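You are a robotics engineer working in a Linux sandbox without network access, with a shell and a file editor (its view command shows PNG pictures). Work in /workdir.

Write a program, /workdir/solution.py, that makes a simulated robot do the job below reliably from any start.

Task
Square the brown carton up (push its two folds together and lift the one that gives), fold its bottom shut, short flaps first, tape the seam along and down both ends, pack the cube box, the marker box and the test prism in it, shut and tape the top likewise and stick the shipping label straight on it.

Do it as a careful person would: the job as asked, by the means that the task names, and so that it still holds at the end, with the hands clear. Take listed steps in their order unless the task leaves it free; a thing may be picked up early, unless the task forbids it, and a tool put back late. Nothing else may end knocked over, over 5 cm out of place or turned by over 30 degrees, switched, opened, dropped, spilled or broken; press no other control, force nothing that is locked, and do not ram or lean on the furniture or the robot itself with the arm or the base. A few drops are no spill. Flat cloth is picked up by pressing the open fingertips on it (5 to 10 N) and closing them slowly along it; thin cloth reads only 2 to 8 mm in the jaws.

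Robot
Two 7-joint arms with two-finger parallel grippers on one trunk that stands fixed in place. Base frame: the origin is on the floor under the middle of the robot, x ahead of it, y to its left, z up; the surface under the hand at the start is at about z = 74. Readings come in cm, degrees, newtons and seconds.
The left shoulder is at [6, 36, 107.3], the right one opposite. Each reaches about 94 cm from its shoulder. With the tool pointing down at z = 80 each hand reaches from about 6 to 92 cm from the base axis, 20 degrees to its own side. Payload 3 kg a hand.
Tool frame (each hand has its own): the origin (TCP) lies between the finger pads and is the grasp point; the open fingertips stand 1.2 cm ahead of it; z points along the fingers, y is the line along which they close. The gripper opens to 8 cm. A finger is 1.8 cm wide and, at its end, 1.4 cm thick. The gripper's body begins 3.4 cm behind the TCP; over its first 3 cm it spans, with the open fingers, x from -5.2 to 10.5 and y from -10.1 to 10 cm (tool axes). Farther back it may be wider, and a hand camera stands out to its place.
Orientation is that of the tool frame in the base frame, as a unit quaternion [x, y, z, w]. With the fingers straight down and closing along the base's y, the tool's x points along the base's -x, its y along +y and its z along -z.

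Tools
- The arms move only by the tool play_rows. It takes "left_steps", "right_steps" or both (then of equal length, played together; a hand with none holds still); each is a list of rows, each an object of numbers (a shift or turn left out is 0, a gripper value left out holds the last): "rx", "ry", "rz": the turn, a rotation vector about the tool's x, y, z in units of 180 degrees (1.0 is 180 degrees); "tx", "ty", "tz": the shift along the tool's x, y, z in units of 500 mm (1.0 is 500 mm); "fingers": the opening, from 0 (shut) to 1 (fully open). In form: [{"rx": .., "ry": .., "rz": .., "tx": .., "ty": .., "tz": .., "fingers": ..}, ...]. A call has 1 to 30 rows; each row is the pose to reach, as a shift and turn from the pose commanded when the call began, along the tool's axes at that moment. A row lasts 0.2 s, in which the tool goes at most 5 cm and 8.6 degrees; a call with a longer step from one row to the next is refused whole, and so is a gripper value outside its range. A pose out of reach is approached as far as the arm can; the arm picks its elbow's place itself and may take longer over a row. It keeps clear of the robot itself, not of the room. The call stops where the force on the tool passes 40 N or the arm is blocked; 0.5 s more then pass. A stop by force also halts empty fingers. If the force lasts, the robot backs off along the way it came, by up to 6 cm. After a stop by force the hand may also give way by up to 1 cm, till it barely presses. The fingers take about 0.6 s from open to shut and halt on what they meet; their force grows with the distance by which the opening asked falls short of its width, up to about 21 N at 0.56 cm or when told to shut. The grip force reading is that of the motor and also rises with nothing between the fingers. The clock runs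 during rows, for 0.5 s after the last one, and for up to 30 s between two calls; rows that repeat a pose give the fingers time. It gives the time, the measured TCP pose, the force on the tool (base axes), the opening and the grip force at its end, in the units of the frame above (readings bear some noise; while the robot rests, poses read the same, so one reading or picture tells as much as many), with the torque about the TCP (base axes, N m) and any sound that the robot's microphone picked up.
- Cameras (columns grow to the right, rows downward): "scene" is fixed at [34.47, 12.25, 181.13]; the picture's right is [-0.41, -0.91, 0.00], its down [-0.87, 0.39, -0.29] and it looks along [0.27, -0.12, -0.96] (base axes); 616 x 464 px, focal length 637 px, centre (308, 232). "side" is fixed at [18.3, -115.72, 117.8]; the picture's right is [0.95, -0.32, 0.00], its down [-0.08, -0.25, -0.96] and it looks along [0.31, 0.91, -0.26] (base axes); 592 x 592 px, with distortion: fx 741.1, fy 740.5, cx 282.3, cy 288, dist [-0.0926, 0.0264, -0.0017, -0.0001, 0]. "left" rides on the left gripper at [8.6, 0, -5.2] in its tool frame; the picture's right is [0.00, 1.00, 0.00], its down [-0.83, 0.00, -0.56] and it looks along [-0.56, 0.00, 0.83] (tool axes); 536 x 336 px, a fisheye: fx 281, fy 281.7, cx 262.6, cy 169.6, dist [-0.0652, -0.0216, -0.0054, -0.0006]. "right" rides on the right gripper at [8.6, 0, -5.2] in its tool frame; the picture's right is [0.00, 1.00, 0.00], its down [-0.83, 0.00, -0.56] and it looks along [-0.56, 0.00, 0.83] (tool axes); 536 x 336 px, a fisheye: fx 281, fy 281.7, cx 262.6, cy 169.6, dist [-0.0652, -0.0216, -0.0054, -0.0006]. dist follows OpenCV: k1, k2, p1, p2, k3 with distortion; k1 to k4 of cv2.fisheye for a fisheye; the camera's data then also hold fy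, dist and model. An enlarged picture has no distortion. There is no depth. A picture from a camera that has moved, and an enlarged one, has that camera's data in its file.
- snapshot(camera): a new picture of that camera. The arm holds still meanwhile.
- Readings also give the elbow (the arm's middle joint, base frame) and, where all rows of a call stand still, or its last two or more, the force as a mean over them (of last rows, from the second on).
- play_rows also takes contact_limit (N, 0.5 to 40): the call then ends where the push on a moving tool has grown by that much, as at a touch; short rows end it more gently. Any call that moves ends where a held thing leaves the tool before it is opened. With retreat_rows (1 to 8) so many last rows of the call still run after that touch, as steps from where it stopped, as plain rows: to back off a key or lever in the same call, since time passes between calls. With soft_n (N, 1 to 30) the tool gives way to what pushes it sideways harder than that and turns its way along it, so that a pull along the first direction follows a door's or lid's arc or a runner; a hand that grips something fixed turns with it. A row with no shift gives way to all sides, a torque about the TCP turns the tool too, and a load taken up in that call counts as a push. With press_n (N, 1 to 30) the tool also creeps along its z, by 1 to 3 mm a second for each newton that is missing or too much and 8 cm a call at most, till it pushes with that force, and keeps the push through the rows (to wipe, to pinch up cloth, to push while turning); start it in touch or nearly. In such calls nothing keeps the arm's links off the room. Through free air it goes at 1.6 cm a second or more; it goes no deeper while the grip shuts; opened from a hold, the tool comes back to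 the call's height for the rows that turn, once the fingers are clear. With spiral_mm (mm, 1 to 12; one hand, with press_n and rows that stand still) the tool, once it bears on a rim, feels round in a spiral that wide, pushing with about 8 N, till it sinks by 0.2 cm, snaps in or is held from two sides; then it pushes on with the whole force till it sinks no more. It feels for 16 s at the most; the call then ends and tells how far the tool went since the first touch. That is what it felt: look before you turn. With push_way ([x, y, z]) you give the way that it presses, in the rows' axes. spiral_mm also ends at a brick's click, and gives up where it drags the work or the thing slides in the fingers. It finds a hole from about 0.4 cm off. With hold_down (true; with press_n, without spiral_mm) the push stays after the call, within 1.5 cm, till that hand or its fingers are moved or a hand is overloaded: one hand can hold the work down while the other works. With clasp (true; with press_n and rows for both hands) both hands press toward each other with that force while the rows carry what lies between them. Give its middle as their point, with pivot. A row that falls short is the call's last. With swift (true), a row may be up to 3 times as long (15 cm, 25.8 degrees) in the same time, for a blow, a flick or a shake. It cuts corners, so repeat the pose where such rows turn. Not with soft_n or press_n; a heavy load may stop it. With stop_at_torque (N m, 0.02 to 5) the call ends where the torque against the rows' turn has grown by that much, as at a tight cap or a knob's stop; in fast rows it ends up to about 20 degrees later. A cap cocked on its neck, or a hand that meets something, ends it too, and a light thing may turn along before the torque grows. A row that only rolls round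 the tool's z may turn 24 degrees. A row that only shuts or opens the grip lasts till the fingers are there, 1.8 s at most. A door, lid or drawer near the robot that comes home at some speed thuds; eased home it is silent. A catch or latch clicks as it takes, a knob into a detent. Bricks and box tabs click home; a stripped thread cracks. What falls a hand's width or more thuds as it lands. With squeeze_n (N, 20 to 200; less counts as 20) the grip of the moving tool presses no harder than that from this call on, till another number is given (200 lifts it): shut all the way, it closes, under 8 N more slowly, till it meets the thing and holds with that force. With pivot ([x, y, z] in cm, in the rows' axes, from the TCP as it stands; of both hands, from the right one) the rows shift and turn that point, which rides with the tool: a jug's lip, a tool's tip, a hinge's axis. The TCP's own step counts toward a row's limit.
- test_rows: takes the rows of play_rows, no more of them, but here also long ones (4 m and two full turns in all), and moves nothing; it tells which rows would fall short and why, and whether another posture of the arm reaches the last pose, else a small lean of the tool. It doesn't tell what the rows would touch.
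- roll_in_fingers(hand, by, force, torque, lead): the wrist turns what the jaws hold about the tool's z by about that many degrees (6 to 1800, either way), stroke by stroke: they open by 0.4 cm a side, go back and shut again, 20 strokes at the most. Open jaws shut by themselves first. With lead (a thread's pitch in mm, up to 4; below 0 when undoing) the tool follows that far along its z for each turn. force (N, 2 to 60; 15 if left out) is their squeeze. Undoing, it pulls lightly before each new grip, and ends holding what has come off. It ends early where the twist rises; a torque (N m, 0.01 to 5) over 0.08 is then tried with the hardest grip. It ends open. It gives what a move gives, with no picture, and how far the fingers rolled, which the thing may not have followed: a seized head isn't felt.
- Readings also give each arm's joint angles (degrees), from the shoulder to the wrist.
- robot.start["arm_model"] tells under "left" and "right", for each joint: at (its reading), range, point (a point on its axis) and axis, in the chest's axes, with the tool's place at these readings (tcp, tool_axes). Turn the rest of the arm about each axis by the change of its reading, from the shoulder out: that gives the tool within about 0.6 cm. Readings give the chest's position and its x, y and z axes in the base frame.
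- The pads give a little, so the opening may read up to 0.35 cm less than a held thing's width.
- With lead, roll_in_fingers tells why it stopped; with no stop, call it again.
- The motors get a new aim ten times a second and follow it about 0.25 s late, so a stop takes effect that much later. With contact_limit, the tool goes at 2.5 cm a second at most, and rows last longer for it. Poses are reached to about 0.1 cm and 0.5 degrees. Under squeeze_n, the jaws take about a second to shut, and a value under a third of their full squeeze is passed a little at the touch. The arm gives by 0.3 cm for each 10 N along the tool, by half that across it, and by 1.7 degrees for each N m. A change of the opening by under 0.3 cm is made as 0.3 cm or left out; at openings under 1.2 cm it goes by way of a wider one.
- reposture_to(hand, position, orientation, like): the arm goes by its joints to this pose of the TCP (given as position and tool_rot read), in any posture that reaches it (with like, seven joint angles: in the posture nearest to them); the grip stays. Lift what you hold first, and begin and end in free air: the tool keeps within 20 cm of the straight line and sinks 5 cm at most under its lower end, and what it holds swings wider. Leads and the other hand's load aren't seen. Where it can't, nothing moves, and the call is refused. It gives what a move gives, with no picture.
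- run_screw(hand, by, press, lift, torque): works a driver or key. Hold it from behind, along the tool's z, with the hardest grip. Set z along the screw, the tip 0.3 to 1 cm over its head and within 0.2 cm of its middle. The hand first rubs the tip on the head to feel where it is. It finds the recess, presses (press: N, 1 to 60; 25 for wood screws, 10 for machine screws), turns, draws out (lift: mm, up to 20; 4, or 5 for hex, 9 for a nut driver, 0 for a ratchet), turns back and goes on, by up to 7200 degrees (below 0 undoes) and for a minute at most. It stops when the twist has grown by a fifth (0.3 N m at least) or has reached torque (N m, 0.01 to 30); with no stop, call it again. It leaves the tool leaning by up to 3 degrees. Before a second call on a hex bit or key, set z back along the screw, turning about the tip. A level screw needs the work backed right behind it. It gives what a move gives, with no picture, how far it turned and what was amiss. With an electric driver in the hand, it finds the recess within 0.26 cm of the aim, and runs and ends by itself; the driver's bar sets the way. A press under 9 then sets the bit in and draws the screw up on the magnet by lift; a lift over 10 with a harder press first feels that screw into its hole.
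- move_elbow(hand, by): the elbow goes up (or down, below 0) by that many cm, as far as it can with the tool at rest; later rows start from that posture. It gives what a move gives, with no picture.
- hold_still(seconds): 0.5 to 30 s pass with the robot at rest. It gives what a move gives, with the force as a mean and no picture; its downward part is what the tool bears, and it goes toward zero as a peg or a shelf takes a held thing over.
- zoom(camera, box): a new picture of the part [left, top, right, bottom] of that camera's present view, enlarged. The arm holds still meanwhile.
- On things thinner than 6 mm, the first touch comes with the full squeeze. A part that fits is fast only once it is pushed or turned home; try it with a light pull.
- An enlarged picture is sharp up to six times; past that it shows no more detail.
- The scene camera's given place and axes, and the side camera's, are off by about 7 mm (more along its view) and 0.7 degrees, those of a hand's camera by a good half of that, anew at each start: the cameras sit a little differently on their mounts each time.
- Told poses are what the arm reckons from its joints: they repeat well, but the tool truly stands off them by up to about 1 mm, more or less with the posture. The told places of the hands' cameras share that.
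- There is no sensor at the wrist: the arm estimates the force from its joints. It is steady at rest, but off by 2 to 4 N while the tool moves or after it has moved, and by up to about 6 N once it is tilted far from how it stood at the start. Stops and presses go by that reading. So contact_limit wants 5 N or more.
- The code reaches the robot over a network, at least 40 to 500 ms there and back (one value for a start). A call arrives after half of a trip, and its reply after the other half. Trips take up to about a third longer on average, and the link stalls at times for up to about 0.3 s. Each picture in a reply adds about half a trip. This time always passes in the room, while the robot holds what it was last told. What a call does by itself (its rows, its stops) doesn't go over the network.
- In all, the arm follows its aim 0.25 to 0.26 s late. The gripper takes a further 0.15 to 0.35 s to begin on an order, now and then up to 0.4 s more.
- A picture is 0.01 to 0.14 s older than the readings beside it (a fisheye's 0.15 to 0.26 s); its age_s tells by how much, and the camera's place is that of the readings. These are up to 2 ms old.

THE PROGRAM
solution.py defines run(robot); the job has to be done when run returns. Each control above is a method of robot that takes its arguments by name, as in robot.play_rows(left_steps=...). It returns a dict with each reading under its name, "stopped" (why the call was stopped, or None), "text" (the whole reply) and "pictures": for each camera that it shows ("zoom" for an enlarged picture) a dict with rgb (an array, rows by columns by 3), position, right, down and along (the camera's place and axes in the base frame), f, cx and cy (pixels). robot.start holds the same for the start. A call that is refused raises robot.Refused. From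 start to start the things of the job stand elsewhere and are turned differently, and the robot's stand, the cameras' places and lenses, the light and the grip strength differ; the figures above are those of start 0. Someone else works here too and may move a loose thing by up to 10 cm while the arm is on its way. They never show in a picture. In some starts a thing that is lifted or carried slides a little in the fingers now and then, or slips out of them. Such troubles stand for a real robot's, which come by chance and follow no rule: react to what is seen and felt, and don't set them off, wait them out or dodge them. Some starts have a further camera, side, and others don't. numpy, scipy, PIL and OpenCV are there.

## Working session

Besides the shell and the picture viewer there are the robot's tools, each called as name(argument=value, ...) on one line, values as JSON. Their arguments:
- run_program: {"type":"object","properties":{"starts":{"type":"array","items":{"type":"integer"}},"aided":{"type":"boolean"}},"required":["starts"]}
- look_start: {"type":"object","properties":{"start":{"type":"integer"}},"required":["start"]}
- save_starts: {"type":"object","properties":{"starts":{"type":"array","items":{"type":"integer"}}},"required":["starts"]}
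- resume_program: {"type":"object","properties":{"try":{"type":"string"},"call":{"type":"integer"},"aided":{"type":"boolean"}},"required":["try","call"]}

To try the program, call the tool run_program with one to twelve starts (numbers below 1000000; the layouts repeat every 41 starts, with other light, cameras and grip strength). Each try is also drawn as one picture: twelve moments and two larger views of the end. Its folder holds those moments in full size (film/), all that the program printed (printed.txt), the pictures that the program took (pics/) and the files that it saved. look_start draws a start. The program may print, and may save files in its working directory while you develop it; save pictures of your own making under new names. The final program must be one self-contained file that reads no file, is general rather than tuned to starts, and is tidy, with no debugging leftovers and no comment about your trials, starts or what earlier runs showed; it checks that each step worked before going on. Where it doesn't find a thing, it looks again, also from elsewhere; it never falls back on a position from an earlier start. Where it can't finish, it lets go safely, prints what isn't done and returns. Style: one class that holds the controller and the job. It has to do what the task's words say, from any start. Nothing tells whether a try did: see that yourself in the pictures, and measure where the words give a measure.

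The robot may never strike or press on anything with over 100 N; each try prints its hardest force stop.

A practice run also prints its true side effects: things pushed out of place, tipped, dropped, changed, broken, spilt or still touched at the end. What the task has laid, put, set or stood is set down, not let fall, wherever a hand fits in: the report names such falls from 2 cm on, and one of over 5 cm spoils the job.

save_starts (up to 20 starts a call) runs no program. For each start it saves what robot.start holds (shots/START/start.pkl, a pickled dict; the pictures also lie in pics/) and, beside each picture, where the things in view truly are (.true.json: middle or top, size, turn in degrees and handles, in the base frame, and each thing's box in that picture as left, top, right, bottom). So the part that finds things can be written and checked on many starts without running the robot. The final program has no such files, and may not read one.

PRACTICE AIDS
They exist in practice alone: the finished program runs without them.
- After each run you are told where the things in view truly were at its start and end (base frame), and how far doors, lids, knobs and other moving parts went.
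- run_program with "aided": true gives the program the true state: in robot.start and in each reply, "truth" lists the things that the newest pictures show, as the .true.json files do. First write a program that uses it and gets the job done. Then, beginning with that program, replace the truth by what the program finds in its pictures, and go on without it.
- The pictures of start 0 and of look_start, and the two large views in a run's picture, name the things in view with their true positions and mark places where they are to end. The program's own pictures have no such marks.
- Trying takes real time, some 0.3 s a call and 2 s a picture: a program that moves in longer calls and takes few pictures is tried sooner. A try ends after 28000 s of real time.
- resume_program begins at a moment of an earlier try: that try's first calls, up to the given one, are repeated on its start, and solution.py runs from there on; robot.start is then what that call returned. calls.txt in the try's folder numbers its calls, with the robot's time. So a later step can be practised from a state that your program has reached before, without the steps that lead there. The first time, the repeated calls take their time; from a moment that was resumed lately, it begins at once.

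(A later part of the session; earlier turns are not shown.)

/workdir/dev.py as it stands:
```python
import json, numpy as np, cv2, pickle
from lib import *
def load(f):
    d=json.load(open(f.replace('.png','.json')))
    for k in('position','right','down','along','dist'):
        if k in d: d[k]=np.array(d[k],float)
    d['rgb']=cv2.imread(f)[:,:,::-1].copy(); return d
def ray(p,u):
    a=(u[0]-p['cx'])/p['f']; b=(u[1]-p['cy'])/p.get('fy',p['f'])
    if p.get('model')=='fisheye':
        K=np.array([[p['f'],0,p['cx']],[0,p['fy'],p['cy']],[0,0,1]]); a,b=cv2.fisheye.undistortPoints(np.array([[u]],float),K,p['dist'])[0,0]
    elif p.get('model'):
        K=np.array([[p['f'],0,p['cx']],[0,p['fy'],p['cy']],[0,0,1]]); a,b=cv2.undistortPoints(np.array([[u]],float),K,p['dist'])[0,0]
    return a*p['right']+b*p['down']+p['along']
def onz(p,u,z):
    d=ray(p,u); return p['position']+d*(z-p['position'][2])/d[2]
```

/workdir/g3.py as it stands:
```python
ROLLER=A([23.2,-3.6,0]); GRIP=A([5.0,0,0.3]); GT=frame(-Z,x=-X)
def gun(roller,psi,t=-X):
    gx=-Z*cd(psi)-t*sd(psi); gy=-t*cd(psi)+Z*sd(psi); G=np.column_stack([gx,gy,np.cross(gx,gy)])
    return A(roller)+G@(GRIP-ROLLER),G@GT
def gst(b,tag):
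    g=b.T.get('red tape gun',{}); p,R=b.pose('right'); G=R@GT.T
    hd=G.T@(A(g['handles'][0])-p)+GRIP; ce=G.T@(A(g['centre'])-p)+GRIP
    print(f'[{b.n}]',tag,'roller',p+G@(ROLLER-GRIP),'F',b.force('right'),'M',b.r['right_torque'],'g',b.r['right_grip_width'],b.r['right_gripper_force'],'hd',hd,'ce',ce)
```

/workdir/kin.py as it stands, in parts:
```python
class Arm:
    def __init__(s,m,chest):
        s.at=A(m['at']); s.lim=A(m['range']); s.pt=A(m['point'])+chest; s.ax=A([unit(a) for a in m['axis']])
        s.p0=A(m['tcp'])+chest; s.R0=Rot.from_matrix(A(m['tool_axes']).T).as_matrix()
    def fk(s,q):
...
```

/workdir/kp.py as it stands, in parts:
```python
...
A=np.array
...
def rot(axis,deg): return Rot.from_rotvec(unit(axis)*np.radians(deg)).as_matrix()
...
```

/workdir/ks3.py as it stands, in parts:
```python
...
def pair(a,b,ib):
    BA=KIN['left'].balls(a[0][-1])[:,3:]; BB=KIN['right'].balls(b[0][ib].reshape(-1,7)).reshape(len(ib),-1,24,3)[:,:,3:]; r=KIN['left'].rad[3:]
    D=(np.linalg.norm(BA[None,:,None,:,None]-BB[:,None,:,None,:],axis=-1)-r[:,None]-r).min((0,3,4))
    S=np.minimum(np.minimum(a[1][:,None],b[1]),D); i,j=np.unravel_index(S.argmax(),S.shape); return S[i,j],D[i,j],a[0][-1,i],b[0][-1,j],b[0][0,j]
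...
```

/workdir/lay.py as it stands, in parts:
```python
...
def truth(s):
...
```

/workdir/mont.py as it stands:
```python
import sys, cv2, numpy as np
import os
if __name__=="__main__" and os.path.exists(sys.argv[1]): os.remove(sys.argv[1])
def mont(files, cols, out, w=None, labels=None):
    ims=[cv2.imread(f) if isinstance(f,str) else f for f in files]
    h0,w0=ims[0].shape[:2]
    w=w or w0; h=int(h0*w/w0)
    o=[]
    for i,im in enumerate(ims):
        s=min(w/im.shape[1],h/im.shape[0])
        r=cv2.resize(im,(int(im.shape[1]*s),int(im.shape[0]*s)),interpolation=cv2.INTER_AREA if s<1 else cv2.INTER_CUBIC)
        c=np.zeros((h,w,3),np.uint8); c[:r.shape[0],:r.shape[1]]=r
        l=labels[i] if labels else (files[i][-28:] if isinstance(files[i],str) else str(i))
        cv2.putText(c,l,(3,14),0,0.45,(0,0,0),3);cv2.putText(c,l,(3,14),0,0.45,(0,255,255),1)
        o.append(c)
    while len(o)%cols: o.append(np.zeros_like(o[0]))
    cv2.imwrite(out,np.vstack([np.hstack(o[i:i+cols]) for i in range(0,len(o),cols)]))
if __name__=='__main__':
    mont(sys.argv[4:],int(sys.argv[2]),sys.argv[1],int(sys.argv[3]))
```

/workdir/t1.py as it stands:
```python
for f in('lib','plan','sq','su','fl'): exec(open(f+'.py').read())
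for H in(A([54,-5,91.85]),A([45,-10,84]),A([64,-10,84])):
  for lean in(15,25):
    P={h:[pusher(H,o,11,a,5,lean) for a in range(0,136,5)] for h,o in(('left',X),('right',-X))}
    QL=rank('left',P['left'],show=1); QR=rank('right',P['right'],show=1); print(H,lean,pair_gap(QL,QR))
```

View /workdir/v/a.png

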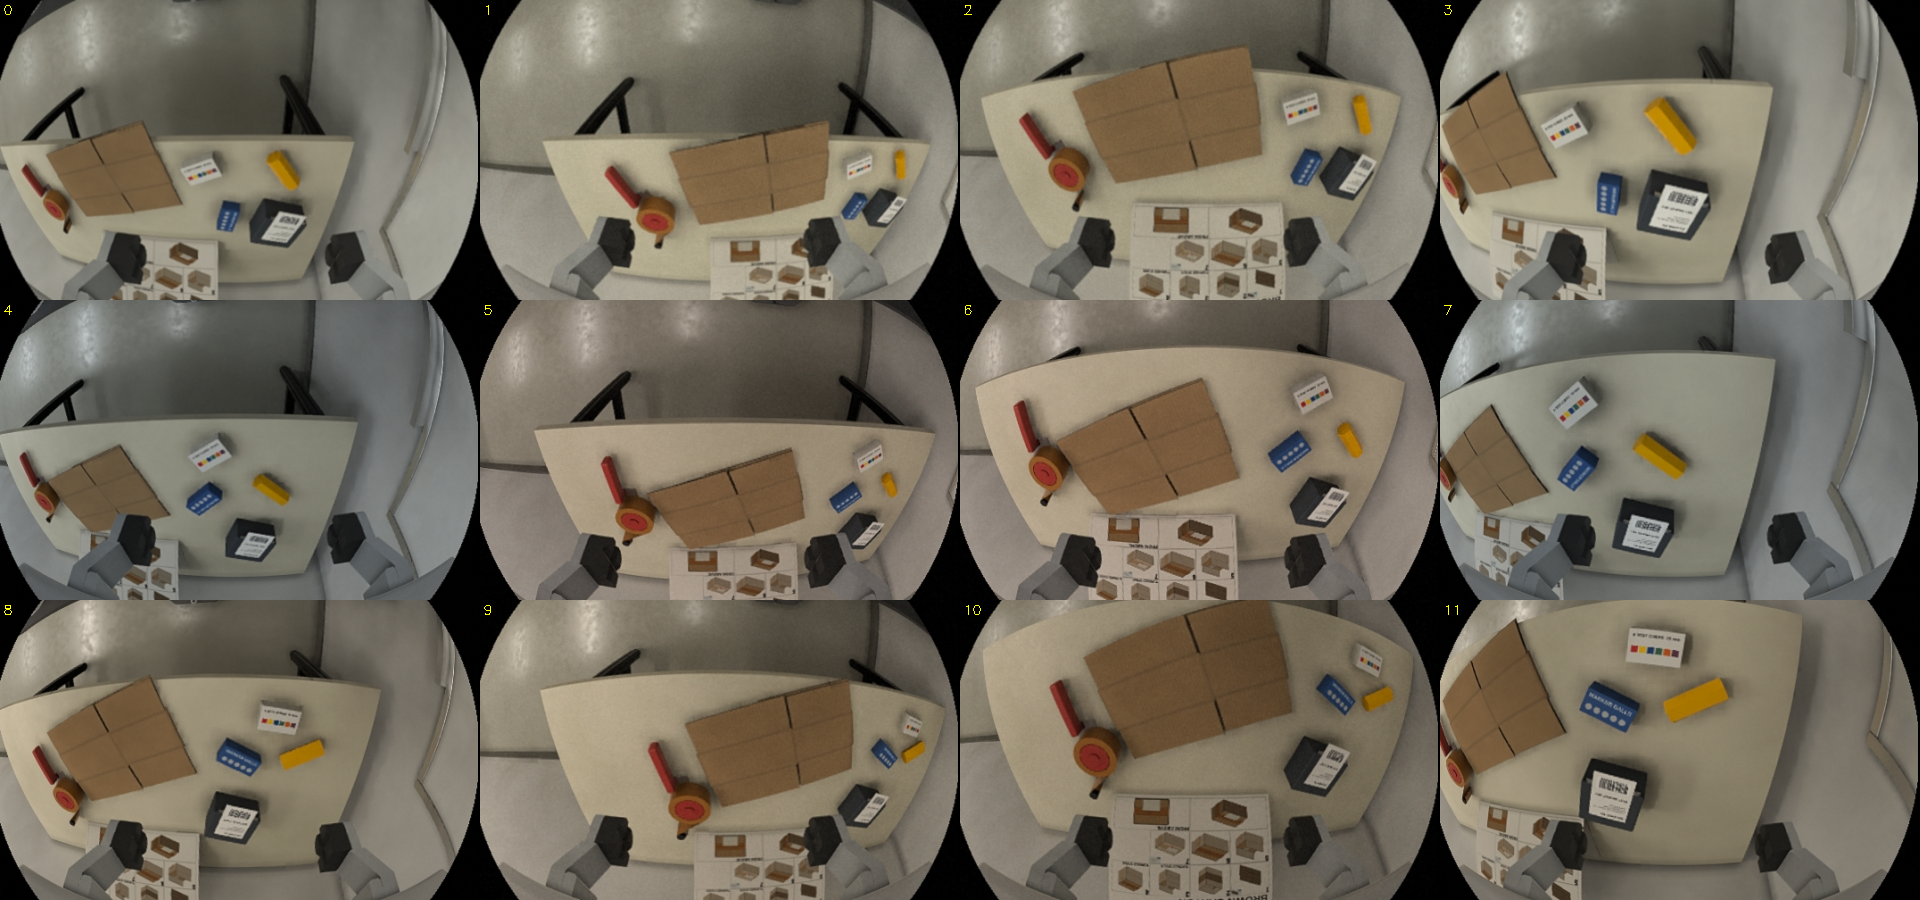

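```bash
cd /workdir && grep -B1 reposture runs/029_start0/calls.txt | tail -20; grep -A3 goq runs/029_start0/printed.txt | head -20; python - <<'E'
import pickle
d=pickle.load(open('shots/0/start.pkl','rb'))
print(d.keys()); print({k:v for k,v in d.items() if k not in('pictures','text','arm_model')})
from lay import *
for s in range(40):
    T=truth(s); o='%2d '%s
    for n in('brown carton','red tape gun','cube box','marker box','test prism','shipping label'):
        t=T.get(n); o+=('%3.0f %3.0f %4.0f | '%(*t['centre'][:2],t['yaw']) if t else '     ---     | ')
    print(o)
print(sorted({n for s in range(40) for n in truth(s)}))
for n in('red tape gun','shipping label','label feeder','leaflet'):
    for s in range(40):
        T=truth(s)
        k=[x for x in T if n in x]
        if k: print(s,[T[x] for x in k]); break
E
```

```text
45 144.9 s play_rows
46 146.8 s reposture_to
47 148.7 s reposture_to
48 150.6 s reposture_to
--
184 471.0 s play_rows
185 472.9 s reposture_to
186 474.8 s reposture_to
187 476.6 s reposture_to
188 478.3 s reposture_to
189 480.8 s reposture_to
190 483.1 s reposture_to
   goq left 4 gap 0.5 lowest 100.0
   at [29.1, 4.7, 16.8, 111.9, -1.4, 63.8, 46.5] [ 31.   5.  15. 112.  -1.  64.  46.] 478.3
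right sc 6.4 marg 2 gap 11.7 err 0.00 sp 10 [-83  21  67 137 -32  39   2] [-82  56 103 172 106  31 -58]
right sc 6.3 marg 0 gap 11.7 err 0.00 sp 8 [-67  13  51 139 -17  35  -9] [-94  36 119 174 109  52 -50]
   goq right 2 gap 13.7 lowest 90.0
   at [-81.2, 19.6, 65.1, 137.7, -30.1, 37.5, 0.2] [-83.  21.  67. 137. -32.  39.   2.] 483.1
[10] gripped roller [ 72.16 -49.44  76.88] F [-1.6  0.7  2.1] M [-0.21, 0.01, -0.04] hd [0.01 0.09 0.02] ce [9.39 1.76 0.02] L [-0.5  1.1  2.1]
[11]  t=490.8 | l [46.35 -5.04 94.1 ] F[0.  0.3 9.4] g4.98 | r [ 53.66 -48.07  77.18] F[-1.   1.5  1.2] g2.2
dict_keys(['stopped', 'text', 'time', 'left_position', 'left_tool_rot', 'left_force', 'left_torque', 'left_grip_width', 'left_gripper_force', 'left_joint angles', 'left_elbow', 'right_position', 'right_tool_rot', 'right_force', 'right_torque', 'right_grip_width', 'right_gripper_force', 'right_joint angles', 'right_elbow', 'chest position', 'chest axes', 'pictures', 'arm_model'])
{'stopped': None, 'time': 0.0, 'left_position': [56.55, 37.62, 107.22], 'left_tool_rot': [0.001, 1.0, 0.0, 0.001], 'left_force': [0.0, 0.0, 0.0], 'left_torque': [0.0, 0.0, 0.0], 'left_grip_width': 8.0, 'left_gripper_force': 0.1, 'left_joint angles': [-0.3, -7.1, -1.4, 126.6, -0.2, 60.3, -1.7], 'left_elbow': [10.32, 36.2, 139.69], 'right_position': [54.99, -16.85, 103.8], 'right_tool_rot': [0.0, 1.0, 0.0, 0.0], 'right_force': [0.0, 0.0, 0.0], 'right_torque': [0.0, 0.0, 0.0], 'right_grip_width': 8.0, 'right_gripper_force': 0.1, 'right_joint angles': [15.8, -1.7, 5.5, 125.6, 0.2, 56.1, 21.1], 'right_elbow': [12.8, -33.3, 139.09], 'chest position': [0.01, 0.0, 107.31], 'chest axes': [[1.0, 0.0004, 0.0], [-0.0004, 1.0, 0.0], [0.0, 0.0, 1.0]]}
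 0  59 -11  -86 |      ---     |  46  42   -3 |  51  20  110 |  58  36  150 |  72  24  -61 | 
 1  64 -10  -77 |  75 -47   24 |  61  10  113 |  77  16  -13 |  62  29  125 |  76  30 -108 | 
 2  50  -9 -108 |      ---     |  37  33  165 |  46  14   22 |  33  14  -94 |  58  20  -90 | 
 3  64  -3 -103 |      ---     |  50  22 -137 |  62  22   10 |  65  33  -98 |  78  23 -125 | 
 4  57 -10  -95 |  60 -43  -18 |  48   9 -156 |  66  11 -156 |  51  27  147 |  72  24  -97 | 
 5  58 -17 -106 |      ---     |  52   9   46 |  62  37  -66 |  52  22   83 |  65  10  -70 | 
 6  62  -8  -78 |      ---     |  56  14 -105 |  68  11  166 |  57  27 -102 |  79  27 -127 | 
 7  72 -16  -69 |      ---     |  57  12  123 |  72  10  -45 |  68  27  138 |  85  23 -109 | 
 8  66  -2  -79 |      ---     |  49  13   38 |  63  21   15 |  53  30 -159 |  76  18  -78 | 
 9  59  -6  -72 |      ---     |  54  19  -22 |  71  33   43 |  55  34  -29 |  71  19 -126 | 
10  66  -8 -106 |      ---     |  50  19   70 |  67  18   10 |  65  34  -64 |  78  20  -90 | 
11  62 -13 -105 |      ---     |  45   9   99 |  64  14  -58 |  54  25  143 |  63  27  -89 | 
12  68   3  -90 |      ---     |  80  42  153 |  84  19  168 |  56  32  146 |  83  30  -90 | 
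13  66  -8  -89 |      ---     |  52  23  -45 |  56  10  175 |  65  29 -102 |  76  28 -100 | 
14  63  -6  -97 |      ---     |  65  23 -107 |  78  33   99 |  56  25   14 |  88  24  -65 | 
15  58  -8  -90 |      ---     |  60  32 -172 |  44  17 -167 |  48  35  137 |  68  20  -90 | 
16  63  -3 -100 |      ---     |  57  21 -118 |  61  40   80 |  48  35  128 |  72  22 -104 | 
17  73  -4  -95 |      ---     |  57   9 -112 |  68  22  173 |  61  40   64 |  88  27  -94 | 
18  60  -7  -84 |      ---     |  62  32 -111 |  43  14  134 |  55  18   20 |  68  20  -90 | 
19  63   2  -91 |      ---     |  48  25   -9 |  64  21  140 |  60  37 -178 |  69  40  -88 | 
20  58  -2  -90 |      ---     |  45  19  -30 |  59  22  -94 |  58  38  -10 |  73  25  -90 | 
21  58   3  -90 |      ---     |  64  43    6 |  49  20  -30 |  51  43 -119 |  73  30  -90 | 
22  68  -7  -76 |  67 -49    3 |  66  32   22 |  65  16   45 |  52   6   10 |  90  13  -51 | 
23  56  -9   -4 |      ---     |  47  21 -107 |  62  13 -163 |  50  36  -10 |  76  16 -118 | 
24  52  -7  -90 |      ---     |  44  22  173 |  56  14   56 |  49  34  129 |  68  20  -90 | 
25  69  -5  -93 |      ---     |  70  15 -119 |  69  36 -111 |  63  25 -104 |  85  22  -83 | 
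26  54  -5  -71 |      ---     |  47  27   82 |  57  19   60 |  56  34 -153 |  73  19 -108 | 
27  68  -6  -67 |      ---     |  52   9 -179 |  69  17  -71 |  53  22   24 |  78  27  -85 | 
28  49 -14  -57 |  57 -52   -6 |  69   2  -80 |  51  11   60 |  46  31   76 |  71  22  -74 | 
29  62  -7  -90 |      ---     |  51  20    0 |  60  21  -80 |  53  33  -51 |  78  20  -90 | 
30  73  -9 -142 |  70 -47  -21 |  55   4   -4 |  60  18  -72 |  56  31 -108 |  81  20 -116 | 
31  68   3 -130 |      ---     |  54  42   13 |  69  42  150 |  59  28    8 |  73  30  -90 | 
32  66 -12  -83 |      ---     |  74  17  -98 |  76  33  -88 |  66  28  -67 |  83  20  -90 | 
33  57  -8 -109 |      ---     |  49  36 -100 |  54  11  -28 |  60  37   84 |  66  20  -91 | 
34  50  -4  -89 |      ---     |  32   7   51 |  42  15  106 |  36  29  -48 |  62  17 -114 | 
35  64   2  -94 |  65 -41   24 |  84  15  -19 |  52  43  -92 |  68  36 -136 |  83  31  -83 | 
36  69   3  -81 |  65 -38    5 |  50  22  -28 |  66  38 -140 |  55  41    2 |  78  30  -90 | 
37  54  -1  -16 |  63 -46   29 |  60  18    7 |  48  36  174 |  60  41 -130 |  73  28 -103 | 
38  60   2  -83 |      ---     |  68  38   97 |  68  22   40 |  53  21   78 |  80  25 -114 | 
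39  51  -7  -37 |  55 -47    9 |  59  31  -15 |  42  15   25 |  42  34 -173 |  62  14  -65 | 
['back bottom flap', 'back top flap', 'back wall', 'brown carton', 'cube box', 'front bottom flap', 'front top flap', 'inside', 'label feeder', 'leaflet', 'left bottom flap', 'left top flap', 'left wall', 'marker box', 'red tape gun', 'right bottom flap', 'right top flap', 'right wall', 'shipping label', 'test prism']
1 [{'name': 'red tape gun', 'centre': [74.6, -46.8, 76.9], 'size': [30.7, 12.5, 5.8], 'yaw': 24.0, 'tilt': 0, 'foot_top_z': [74.0, 79.8], 'handles': [[66.8, -52.2, 76.9]], 'box': [503, 366, 600, 526]}]
0 [{'name': 'shipping label', 'centre': [71.8, 23.9, 81.5], 'size': [7.6, 11.4, 0.0], 'yaw': -61.0, 'tilt': 0, 'foot_top_z': [81.4, 81.6], 'box': [278, 261, 341, 278]}]
2 [{'name': 'label feeder', 'centre': [60.6, 20.0, 77.7], 'size': [12.0, 11.8, 7.5], 'yaw': -90.0, 'tilt': 0, 'foot_top_z': [74.0, 81.5], 'box': [247, 231, 319, 291]}]
11 [{'name': 'leaflet', 'centre': [86.2, -11.7, 87.3], 'size': [42.0, 19.3, 26.5], 'yaw': -97.0, 'tilt': 0, 'foot_top_z': [74.0, 100.5], 'box': [311, 169, 529, 385]}]
```

```bash
cd /workdir && for f in $(ls runs/*/pics/*zoom*.json | sed -n '1p;5p;12p;20p;30p'); do echo $f; cat $f | tr -d ' \n' | cut -c1-420; echo; python -c "
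import cv2;print(cv2.imread('${f%.json}.png').shape)"; done 2>&1 | grep -v true | head -30; grep -h zoom runs/003_start0/calls.txt runs/004_start0/calls.txt | head -5; cat runs/021_start0/printed.txt | tail -22 | cut -c1-230; python - <<'E'
import pickle
d=pickle.load(open('/workdir/runs/038_start1/survey.pkl','rb'))
T=d[-1][2]
for k,t in T.items():
    print(k,{a:b for a,b in t.items() if a not in('name','box','moves','shut_open')})
E
```

```text
runs/003_start0/pics/001_zoom.json
{"position":[18.3,-115.72,117.8],"right":[0.9471,-0.3208,0.0],"down":[-0.0841,-0.2483,-0.965],"along":[0.3096,0.914,-0.2621],"f":1872.0,"cx":-218.9,"cy":302.8,"age_s":0.069}

(592, 592, 3)
runs/003_start0/pics/005_zoom.json
{"position":[34.47,12.25,181.13],"right":[-0.4059,-0.9139,0.0],"down":[-0.8732,0.3879,-0.295],"along":[0.2696,-0.1198,-0.9555],"f":1739.8,"cx":152.4,"cy":633.2,"age_s":0.085}

(464, 616, 3)
runs/004_start0/pics/020_zoom.json
{"position":[18.3,-115.72,117.8],"right":[0.9471,-0.3208,0.0],"down":[-0.0841,-0.2483,-0.965],"along":[0.3096,0.914,-0.2621],"f":1447.8,"cx":360.0,"cy":331.2,"age_s":0.079}

(592, 592, 3)
runs/013_start0/pics/010_zoom.json
{"position":[18.3,-115.72,117.8],"right":[0.9471,-0.3208,0.0],"down":[-0.0841,-0.2483,-0.965],"along":[0.3096,0.914,-0.2621],"f":3647.5,"cx":356.6,"cy":226.6,"age_s":0.096}

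(592, 592, 3)
runs/032_start0/pics/268_zoom.json
{"position":[18.3,-115.72,117.8],"right":[0.9471,-0.3208,0.0],"down":[-0.0841,-0.2483,-0.965],"along":[0.3096,0.914,-0.2621],"f":3642.2,"cx":6.6,"cy":423.9,"age_s":0.093}

(592, 592, 3)
1 0.1 s zoom
2 0.5 s zoom
3 0.8 s zoom
4 1.1 s zoom
5 1.6 s zoom
     C [57.3, -0.8, 74.2] -81.0 0 walls [135.0, 45.0, 135.0] bot LRFB [0.0, -0.0, 0.2, 0.1] top [0.0, -0.0, 0.1, 0.1]
    released C [57.3, 0.1, 74.2] -81.0 0 walls [80.5, 99.5, 80.5] bot LRFB [0.0, -0.0, 0.2, 0.1] top [0.0, -0.0, 0.1, 0.1]
    20s C [57.3, 0.1, 74.2] -81.0 0 walls [80.5, 99.5, 80.5] bot LRFB [0.0, -0.0, 0.2, 0.1] top [0.0, -0.0, 0.1, 0.1]
[8] seat t=93.4 | l [53.34 26.03 95.12] F[-1.1  0.3  0.6] g5.0 | r [ 59.22 -12.15  90.97] F[1.  0.4 0.8] g4.05
     C [57.3, 0.1, 74.2] -81.0 0 walls [80.8, 99.2, 80.8] bot LRFB [0.0, -0.0, 0.2, 0.1] top [0.0, -0.0, 0.1, 0.1]
[10] over t=100.2 | l [53.34 26.03 95.12] F[-1.3 -0.1  0.8] g5.0 | r [57.31  0.02 86.74] F[0.2 1.2 1.7] g4.01
     C [57.2, 0.2, 74.2] -81.0 0 walls [133.2, 46.8, 133.2] bot LRFB [0.0, -0.0, 0.2, 0.1] top [0.0, -0.0, 0.1, 0.1]
[11] held t=130.9 | l [53.34 26.03 95.12] F[-1.1 -0.2  0.8] g5.0 | r [57.32  0.02 86.73] F[0.6 1.2 1.7] g4.01
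    released C [57.1, 0.8, 74.2] -81.0 0 walls [89.8, 90.2, 89.8] bot LRFB [-0.0, -0.0, 0.2, 0.1] top [-0.0, -0.0, 0.1, 0.1]
brown carton {'centre': [64.1, -9.6, 74.2], 'size': [22.0, 10.1, 0.4], 'yaw': -77.0, 'tilt': 0, 'foot_top_z': [74.0, 74.3]}
cube box {'centre': [60.9, 10.4, 75.5], 'size': [8.2, 5.4, 3.0], 'yaw': 113.0, 'tilt': 0, 'foot_top_z': [74.0, 77.0]}
inside {'top': [59.8, -10.7, 82.3], 'size': [20.8, 14.8], 'yaw': -77.0}
marker box {'centre': [77.4, 16.1, 75.7], 'size': [9.0, 4.6, 3.4], 'yaw': -13.0, 'tilt': 0, 'foot_top_z': [74.0, 77.4]}
test prism {'centre': [61.5, 29.4, 75.8], 'size': [4.2, 10.0, 3.6], 'yaw': 125.0, 'tilt': 0, 'foot_top_z': [74.0, 77.6]}
shipping label {'centre': [75.8, 30.3, 81.5], 'size': [7.6, 11.4, 0.0], 'yaw': -108.0, 'tilt': 0, 'foot_top_z': [81.4, 81.6]}
back bottom flap {'centre': [58.9, -27.3, 75.1], 'handles': [[56.6, -31.5, 75.1]], 'axis': [0.23, -0.97, 0.0], 'pivot': [62.9, -26.4, 75.1], 'now': 0.0}
back wall {'centre': [67.8, -25.2, 75.1], 'axis': [-0.97, -0.23, 0.0], 'pivot': [70.3, -35.9, 74.9], 'now': 178.0}
right bottom flap {'centre': [60.0, -30.1, 74.5], 'handles': [[56.2, -28.4, 74.4]], 'axis': [-0.23, 0.97, -0.03], 'pivot': [63.9, -29.2, 74.5], 'now': -0.0}
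right wall {'centre': [68.5, -28.2, 74.5], 'axis': [-0.97, -0.23, 0.0], 'pivot': [66.6, -20.3, 74.3], 'now': 2.0}
back top flap {'centre': [76.7, -23.1, 75.1], 'handles': [[79.8, -22.4, 75.1]], 'axis': [-0.23, 0.97, 0.0], 'pivot': [72.7, -24.0, 75.1], 'now': 0.0}
front bottom flap {'centre': [55.2, -11.7, 74.2], 'handles': [[51.3, -9.0, 74.2]], 'axis': [-0.23, 0.97, 0.0], 'pivot': [59.2, -10.8, 74.2], 'now': 0.0}
right top flap {'centre': [77.0, -26.1, 74.5], 'handles': [[80.1, -25.4, 74.5]], 'axis': [0.23, -0.97, 0.03], 'pivot': [73.0, -27.1, 74.5], 'now': -0.0}
left bottom flap {'centre': [54.9, -8.7, 74.8], 'handles': [[52.4, -11.9, 74.9]], 'axis': [0.23, -0.97, 0.03], 'pivot': [58.9, -7.8, 74.8], 'now': 0.0}
left wall {'centre': [63.4, -6.7, 74.8], 'axis': [-0.97, -0.23, 0.0], 'pivot': [65.3, -14.5, 74.9], 'now': 2.0}
red tape gun {'centre': [74.6, -46.8, 76.9], 'size': [30.7, 12.5, 5.8], 'yaw': 24.0, 'tilt': 0, 'foot_top_z': [74.0, 79.8], 'handles': [[66.8, -52.2, 76.9]]}
label feeder {'centre': [78.3, 29.5, 77.7], 'size': [12.0, 11.8, 7.5], 'yaw': -108.0, 'tilt': 0, 'foot_top_z': [74.0, 81.5]}
```

```bash
mkdir -p /workdir/src /workdir/old && cd /workdir && mv e[0-9]*.py g3.py t1.py ks2.py ks3.py kin.py old/ && cat > src/a_head.py <<'E'
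"""Erect a carton, pack it, tape it shut and label it, with two arms and their hand cameras.

Lengths are in cm and angles in degrees, in the robot's base frame. A pose is (position, axes).
"""
from types import SimpleNamespace

import cv2
import numpy as np
from scipy.spatial.transform import Rotation

X, Y, Z = np.eye(3)
HANDS = ("left", "right")
TABLE = 74.0
TIP = 1.2  # the fingertips stand this far ahead of the TCP

# The carton: inner length and width, height of its walls, width of its flaps, thickness of the card.
LENGTH, WIDTH, WALL, FLAP, SHORT_FLAP, CARD = 22.0, 16.0, 10.1, 8.0, 7.65, 0.35


# ---------------------------------------------------------------- geometry

def vec(*values):
    return np.array(values, float)


def unit(v):
    return np.asarray(v, float) / np.linalg.norm(v)


def sin(angle):
    return np.sin(np.radians(angle))


def cos(angle):
    return np.cos(np.radians(angle))


def wrap(angle, period=360.0):
    return (angle + period / 2) % period - period / 2


def heading(v):
    return np.degrees(np.arctan2(v[1], v[0]))


def turn(axis, angle):
    return Rotation.from_rotvec(unit(axis) * np.radians(angle)).as_matrix()


def frame(z, x=None, y=None):
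    """Axes with the given z, and with x or y as near as can be to the one given."""
    z = unit(z)
    x = unit(x - z * (x @ z)) if y is None else unit(np.cross(y, z))
    return np.column_stack([x, np.cross(z, x), z])


def leaning(side, lean):
    """Direction of fingers that point down from a hand which leans toward `side`."""
    return -Z * cos(lean) - side * sin(lean)


def shifted(pose, by):
    return (pose[0] + by, *pose[1:])


def angle_between(a, b):
    return np.degrees(np.arccos(np.clip((np.trace(a.T @ b) - 1) / 2, -1, 1)))


def blend(a, b, count):
    """`count` even steps from pose a to pose b."""
    twist = Rotation.from_matrix(a[1].T @ b[1]).as_rotvec()
    return [(a[0] + (b[0] - a[0]) * f, a[1] @ Rotation.from_rotvec(twist * f).as_matrix(), *b[2:])
            for f in np.arange(1, count + 1) / count]


def in_steps(paths, step, swing):
    """Cut paths of equal length, whose poses are reached together, into short steps."""
    out = {hand: [path[0]] for hand, path in paths.items()}
    for i in range(1, len(next(iter(paths.values())))):
        need = max(max(np.linalg.norm(p[i][0] - p[i - 1][0]) / step, angle_between(p[i - 1][1], p[i][1]) / swing)
                   for p in paths.values())
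        for hand, path in paths.items():
            out[hand] += blend(path[i - 1], path[i], max(1, int(np.ceil(need - 1e-3))))
    return out


def block(middle, axes, size):
    """A cuboid, as an obstacle."""
    return np.asarray(middle, float), axes, np.asarray(size, float) / 2


def corners(box):
    signs = np.array([(i, j, k) for i in (-1, 1) for j in (-1, 1) for k in (-1, 1)])
    return box[0] + (signs * box[2]) @ box[1].T


def distance_to(points, box):
    d = np.abs((points - box[0]) @ box[1]) - box[2]
    return np.linalg.norm(np.maximum(d, 0), axis=-1) + np.minimum(d.max(-1), 0)


def place(x, y, yaw, **more):
    """Where a thing stands on the table."""
    axes = turn(Z, yaw)
    return SimpleNamespace(at=vec(x, y, TABLE), yaw=yaw, axes=axes, u=axes[:, 0], v=axes[:, 1], **more)


# ---------------------------------------------------------------- kinematics

# Spheres (place in the tool frame, radius) that cover the hand; the last four stand for what it holds.
HAND_BALLS = [((0, 0, -13), 4.5), ((0, -6, -12.5), 3), ((0, -7.3, -6.7), 3.4), ((0, -2.5, -6.7), 3.4),
              ((0, 2.5, -6.7), 3.4), ((0, 7.3, -6.7), 3.4), ((9.3, 0, -6.3), 1.9), ((5.5, 0, -8), 1.2),
              ((-3.6, 0, -6.2), 2.1), ((0, -3.6, -1), 2.2), ((0, 3.6, -1), 2.2)] + [((0, 0, -1), 2)] * 4
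LINK_BALLS = 14


def arm_model(data, origin, axes):
    """Joint axes of one arm in the base frame, and spheres that cover its links."""
    point = np.array(data["point"]) @ axes + origin
    axis = np.array([unit(a) for a in data["axis"]]) @ axes
    tcp = np.array(data["tcp"]) @ axes + origin
    tool = Rotation.from_matrix((np.array(data["tool_axes"]) @ axes).T).as_matrix()
    fore, bulge = axis[4] * np.sign(axis[4] @ (point[4] - point[3])), -axis[5]
    balls = [(1, point[1] + 5.5 * axis[1], 6.5), (1, point[1] - 5.5 * axis[1], 6.5), (1, (point[1] + point[2]) / 2, 6),
             (2, point[2], 6), (2, point[3] + 5.5 * axis[3], 6.2), (3, point[3] - 5.5 * axis[3], 6.2),
             (3, point[4] - 36 * fore, 6), (4, point[4] - 27 * fore, 6), (4, point[4] - 19 * fore + 3 * bulge, 5.5),
             (4, point[4] - 10 * fore + 8 * bulge, 4), (4, point[4] + 8 * bulge, 5), (5, point[4], 5.5),
             (5, tcp - 24.5 * tool[:, 2], 5), (5, tcp - 18.5 * tool[:, 2], 5)]
    balls += [(6, tcp + tool @ at, radius) for at, radius in HAND_BALLS]
    link, ball, radius = map(np.array, zip(*balls))
    return SimpleNamespace(zero=np.array(data["at"]), limits=np.array(data["range"]), point=point, axis=axis,
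                           skew=np.array([np.cross(np.eye(3), a) for a in axis]), tcp=tcp, tool=tool,
                           link=link, ball=ball, radius=radius.astype(float))


def chain(arm, q):
    """Turn and shift of each link, for many postures at once."""
    a = np.radians(q - arm.zero)[:, :, None, None]
    own = np.eye(3) + np.sin(a) * arm.skew + (1 - np.cos(a)) * (arm.skew @ arm.skew)
    offset = arm.point - (own @ arm.point[:, :, None])[..., 0]
    axes, shift = own.copy(), offset.copy()
    for i in range(1, 7):
        shift[:, i] = shift[:, i - 1] + (axes[:, i - 1] @ offset[:, i, :, None])[..., 0]
        axes[:, i] = axes[:, i - 1] @ own[:, i]
    return axes, shift


def tool_pose(arm, q):
    axes, shift = chain(arm, q[None])
    return axes[0, 6] @ arm.tcp + shift[0, 6], axes[0, 6] @ arm.tool


def arm_balls(arm, q):
    axes, shift = chain(arm, q.reshape(-1, 7))
    balls = (axes[:, arm.link] @ arm.ball[:, :, None])[..., 0] + shift[:, arm.link]
    return balls.reshape(*q.shape[:-1], -1, 3)


def solve(arm, q, pose, rounds=3):
    """Least joint motions that take the postures q to the pose, and how far each falls short."""
    for _ in range(rounds):
        axes, shift = chain(arm, q)
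        tcp = axes[:, 6] @ arm.tcp + shift[:, 6]
        point, axis = (axes @ arm.point[:, :, None])[..., 0] + shift, (axes @ arm.axis[:, :, None])[..., 0]
        twist = Rotation.from_matrix(pose[1] @ (axes[:, 6] @ arm.tool).transpose(0, 2, 1)).as_rotvec()
        error = np.hstack([(pose[0] - tcp) / 30, twist])
        size = np.linalg.norm(error, axis=1)
        error *= np.minimum(1, 0.4 / (size + 1e-9))[:, None]
        jac = np.concatenate([np.cross(axis, tcp[:, None] - point) / 30, axis], 2)
        change = jac @ np.linalg.solve(jac.transpose(0, 2, 1) @ jac + 1e-3 * np.eye(6), error[..., None])
        q = np.clip(q + np.degrees(change[..., 0]), *arm.limits.T)
    return q, size * 30


def postures(arm, pose, near):
    """Distinct postures that reach the pose."""
    random = np.random.default_rng(0)
    q = arm.limits.mean(1) + random.uniform(-0.45, 0.45, (200, 7)) * np.ptp(arm.limits, axis=1)
    q[:, 3] = random.uniform(70, 150, len(q))
    q[:40] = near + random.normal(0, 1, (40, 7)) * np.linspace(0, 40, 40)[:, None]
    q, short = solve(arm, q, pose, 30)
    q = q[short < 0.05]
    return q[np.sort(np.unique(np.round(q / 14), axis=0, return_index=True)[1])]


def follow(arm, q, poses):
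    """How the postures q go along the poses, and how far each falls short at worst."""
    trace, worst = [], np.zeros(len(q))
    for pose in poses:
        q, short = solve(arm, q, pose)
        trace.append(q)
        worst = np.maximum(worst, short)
    return np.array(trace), worst


def ball_gap(a, a_radius, b, b_radius):
    """Gaps between two sets of spheres, pair by pair."""
    squared = (a * a).sum(-1)[..., None] + (b * b).sum(-1)[..., None, :] - 2 * a @ np.swapaxes(b, -1, -2)
    return np.sqrt(np.maximum(squared, 0)) - a_radius[:, None] - b_radius


def hand_gap(poses, boxes):
    """Least gap between a hand at these poses and the boxes."""
    at, radius = map(np.array, zip(*HAND_BALLS[:9], HAND_BALLS[-1]))
    balls = np.array([pose[0] + at @ pose[1].T for pose in poses])
    return min((distance_to(balls, box) - radius).min() for box in boxes)

E
cat > src/b_vision.py <<'E'

# ---------------------------------------------------------------- pictures

def project(view, points):
    """Pixels of points in a view, which is a pinhole or a fisheye picture."""
    x, y, z = np.moveaxis((points - view.position) @ view.axes, -1, 0)
    if view.dist is None:
        scale = 1 / np.maximum(z, 0.5)
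    else:
        off = np.hypot(x, y) + 1e-9
        theta = np.minimum(np.arctan2(off, z), 1.4)
        scale = theta * np.polyval([*view.dist[::-1], 1], theta ** 2) / off
    return np.stack([x * scale, y * scale], -1) * view.focal + view.centre


def on_level(view, pixels, z):
    """Points at height z that these pixels of a pinhole view show."""
    flat = (np.asarray(pixels, float) - view.centre) / view.focal
    rays = np.concatenate([flat, np.ones_like(flat[..., :1])], -1) @ view.axes.T
    return view.position + rays * (z - view.position[2]) / rays[..., 2:]


def sample(image, pixels, outside=0.0):
    pixels = pixels.astype(np.float32)
    return cv2.remap(image, pixels[..., 0], pixels[..., 1], cv2.INTER_LINEAR, borderValue=outside)


def tones(rgb, table):
    """Redness, blueness and lightness of each pixel, as logarithms against the table's colour."""
    level = np.log((cv2.GaussianBlur(rgb.astype(np.float32), (0, 0), 0.8) + 4) / (table + 4).astype(np.float32))
    return level[..., 0] - level[..., 1], level[..., 2] - level[..., 1], level[..., 1]


COLOURS = {
    "brown": lambda r, b, light: (r - b > 0.3) & (r > 0.1) & (r < 0.55) & (b > -0.75) & (b < -0.08),
    "red": lambda r, b, light: (r > 0.65) & (b > -0.35),
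    "yellow": lambda r, b, light: (b < -0.7) & (r < 0.45) & (light > -1),
    "blue": lambda r, b, light: (b - r > 0.6) & (b > 0.35) & (light > -1.7),
    "dark": lambda r, b, light: (light < -1.1) & (b - r > -0.1),
    "white": lambda r, b, light: (b - r > 0.08) & (b - r < 0.45) & (light > -0.9),
    "table": lambda r, b, light: (abs(b - r) < 0.07) & (abs(r) < 0.06) & (light > -0.45),
}


def colour_mask(view, *names):
    return np.any([COLOURS[name](*view.tones) for name in names], axis=0).astype(np.uint8)


def blobs(mask, least):
    """The pixels of each patch of at least that size, largest first."""
    _, labels, stats, _ = cv2.connectedComponentsWithStats(mask)
    order = 1 + np.argsort(-stats[1:, cv2.CC_STAT_AREA])
    return [np.argwhere(labels == i)[:, ::-1] for i in order if stats[i, cv2.CC_STAT_AREA] >= least]


def draw(view, hulls):
    """The share of each pixel that the convex polygons cover."""
    height, width = view.hidden.shape
    image = np.zeros((2 * height, 2 * width), np.uint8)
    for hull in hulls:
        cv2.fillConvexPoly(image, np.int32(np.clip(hull * 2 + 0.5, -9000, 9000) * 16), 255, shift=4)
    return cv2.resize(image, (width, height), interpolation=cv2.INTER_AREA).astype(np.float32) / 255


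def outline(view, solids):
    """The picture of a union of convex solids, and points on its rim: two vertices, a share, a normal."""
    pixels = project(view, np.vstack(solids))
    hulls, first = [], 0
    for solid in solids:
        own = np.float32(pixels[first:first + len(solid)])
        hulls.append(first + cv2.convexHull(own, returnPoints=False)[:, 0])
        first += len(solid)
    drawn = draw(view, [pixels[hull] for hull in hulls])
    a, b = np.concatenate(hulls), np.concatenate([np.roll(hull, -1) for hull in hulls])
    counts = np.minimum(np.linalg.norm(pixels[b] - pixels[a], axis=1) / 3 + 0.5, 300).astype(int)
    share = np.concatenate([(np.arange(n) + 0.5) / max(n, 1) for n in counts])[:, None]
    a, b = np.repeat(a, counts), np.repeat(b, counts)
    edge = pixels[b] - pixels[a]
    normal = edge[:, ::-1] * (1, -1) / np.linalg.norm(edge, axis=1, keepdims=True)
    at = pixels[a] + edge * share
    keep = np.zeros(len(at), bool)
    if len(at):
        keep = (sample(drawn, (at + 2 * normal)[None])[0] < 0.3) & (sample(view.hidden, at[None], 1.0)[0] < 0.5)
    return drawn, at[keep], a[keep], b[keep], share[keep], normal[keep]


def fit(views, masks, model, start, spread, reaches=(3, 3, 3, 2, 2, 1.2, 1.2, 0.7, 0.7, 0.5, 0.5)):
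    """Fit a model's outline to masks; gives its values and the share of the rim that then agrees.

    model(values, view) gives convex solids; `spread` is how far each value may be from `start`.
    """
    start, spread = np.asarray(start, float), np.asarray(spread, float)
    values, agree = start.copy(), 0.0
    for reach in reaches:
        rows, misses = [], []
        for view, mask in zip(views, masks):
            solids = model(values, view)
            drawn, at, a, b, share, normal = outline(view, solids)
            if len(at) < 8:
                continue
            points = np.vstack(solids)
            scale = view.focal[0] / np.mean((points - view.position) @ view.axes[:, 2])
            offsets = np.linspace(-reach, reach, 21) * scale
            lines = at[:, None] + normal[:, None] * offsets[:, None]
            misses.append(sample((mask - drawn) * (1 - view.hidden), lines).mean(1) * 2 * reach)
            pixels, slopes = project(view, points), []
            for nudge in np.eye(len(values)) * 0.02:
                moved = (project(view, np.vstack(model(values + nudge, view))) - pixels) / 0.02 / scale
                slopes.append(((moved[a] * (1 - share) + moved[b] * share) * normal).sum(1))
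            rows.append(np.transpose(slopes))
        if not rows:
            return start, 0.0
        rows, misses = np.vstack(rows), np.concatenate(misses)
        weight = 1 / (1 + (misses / (0.3 * reach if reach < 1 else reach)) ** 2) ** 2 / reach ** 2
        values += np.linalg.solve((rows.T * weight) @ rows + np.diag(spread ** -2),
                                  (rows.T * weight) @ misses + (start - values) / spread ** 2)
        agree = np.mean(np.abs(misses) < 0.25)
    return values, agree

E
python - <<'E'
import pickle,numpy as np,cv2,sys
sys.path.insert(0,'/workdir')
from dev import *
from mont import mont
np.set_printoptions(precision=2,suppress=True)
ims=[]
for s in (1,7,11,23,26,30,34,39):
    d=pickle.load(open(f'runs/038_start{s}/survey.pkl','rb'))
    T=d[-1][2]
    for h,p,_,r in (d[2],d[3]):
        rgb=p['rgb'].astype(float)
        P=np.array([(x,y,74) for x in range(56,72,2) for y in range(-60,44,2)],float); u=project(p,P).round().astype(int)
        ok=(u[:,0]>0)&(u[:,0]<535)&(u[:,1]>0)&(u[:,1]<335); c=rgb[u[ok,1],u[ok,0]]; c=c[c.sum(1)>np.percentile(c.sum(1),60)]; tab=np.median(c,0)
        L=np.log((cv2.GaussianBlur(rgb,(0,0),.8)+4)/(tab+4)); F=np.dstack([L[...,0]-L[...,1],L[...,2]-L[...,1],L[...,1]])
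        def at(P): u=project(p,np.array(P,float))[0].round().astype(int); return F[u[1]-1:u[1]+2,u[0]-1:u[0]+2].mean((0,1))
        if h=='right':
            g=T['red tape gun']; G=rot(Z,g['yaw']); H=A(g['handles'][0])
            print(s,h,tab,'cart',at(T['back wall']['centre']),'hand',at(H+Z*1.6),'roll',at(H+G@A([12.6,-1.8,2.4])),'floor',at([20,-20,0]))
        else:
            c=T['cube box']; G=rot(Z,c['yaw'])
            print(s,h,tab,'cube',at(A(c['centre'])+G@A([0,0.3,1.5])),'prism',at(T['test prism']['centre']),'mark',at(T['marker box']['centre']),'feed',at(A(T['shipping label']['centre'])-Z*6),'lab',at(A(T['shipping label']['centre'])+Y*3))
        if s in(1,7,26,34): ims.append(np.uint8(np.clip(128+(F[...,1]-F[...,0])*400,0,255))[...,None].repeat(3,2))
mont(ims,4,'v/a.png',480)
E
```

```text
1 right [157.5 149.  124. ] cart [ 0.17 -0.2  -0.44] hand [ 0.28  0.01 -0.26] roll [ 0.15 -0.15 -0.18] floor [-0.04  0.11 -0.04]
1 left [166. 159. 134.] cube [-0.04  0.1   0.14] prism [ 0.28 -3.02 -0.13] mark [-0.48  0.61 -0.79] feed [-0.03  0.11  0.07] lab [-0.03  0.11  0.21]Traceback (most recent call last):
  File "<stdin>", line 17, in <module>
KeyError: 'red tape gun'
```

```bash
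cd /workdir && python - <<'E'
import pickle,numpy as np,cv2,sys
from dev import *
from mont import mont
np.set_printoptions(precision=2,suppress=True)
ims=[]
for s in (1,7,11,23,26,30,34,39):
    d=pickle.load(open(f'runs/038_start{s}/survey.pkl','rb'))
    T=d[-1][2]; print(s,[k for k in T if 'flap' not in k and 'wall' not in k])
    for h,p,_,r in (d[2],d[3]):
        rgb=p['rgb'].astype(float)
        P=np.array([(x,y,74) for x in range(56,72,2) for y in range(-60,44,2)],float); u=project(p,P).round().astype(int)
        ok=(u[:,0]>0)&(u[:,0]<535)&(u[:,1]>0)&(u[:,1]<335); c=rgb[u[ok,1],u[ok,0]]; c=c[c.sum(1)>np.percentile(c.sum(1),60)]; tab=np.median(c,0)
        L=np.log((cv2.GaussianBlur(rgb,(0,0),.8)+4)/(tab+4)); F=np.dstack([L[...,0]-L[...,1],L[...,2]-L[...,1],L[...,1]])
        if s in(1,7,34):
            im=p['rgb'][:,:,::-1].copy()
            for k,t in T.items():
                for q in ([t['centre']] if 'centre' in t else [])+t.get('handles',[]): cv2.circle(im,tuple(project(p,A(q))[0].round().astype(int).tolist()),2,(0,255,0),-1)
            if h=='right': ims.append(im)
            ims.append(np.uint8(np.clip(128+(F[...,1]-F[...,0])*400,0,255))[...,None].repeat(3,2))
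mont(ims,3,'v/a.png',560)
E
```

```text
1 ['brown carton', 'cube box', 'inside', 'marker box', 'test prism', 'shipping label', 'red tape gun', 'label feeder']
7 ['brown carton', 'cube box', 'inside', 'marker box', 'test prism', 'shipping label', 'label feeder']
11 ['brown carton', 'cube box', 'inside', 'marker box', 'test prism', 'shipping label', 'label feeder', 'leaflet']
23 ['brown carton', 'cube box', 'inside', 'marker box', 'test prism', 'shipping label', 'label feeder']
26 ['brown carton', 'cube box', 'inside', 'marker box', 'test prism', 'shipping label', 'label feeder']
30 ['cube box', 'inside', 'marker box', 'test prism', 'shipping label', 'red tape gun']
34 ['brown carton', 'cube box', 'inside', 'marker box', 'test prism', 'shipping label', 'label feeder']
39 ['brown carton', 'cube box', 'inside', 'marker box', 'test prism', 'shipping label', 'red tape gun', 'leaflet', 'label feeder']
```

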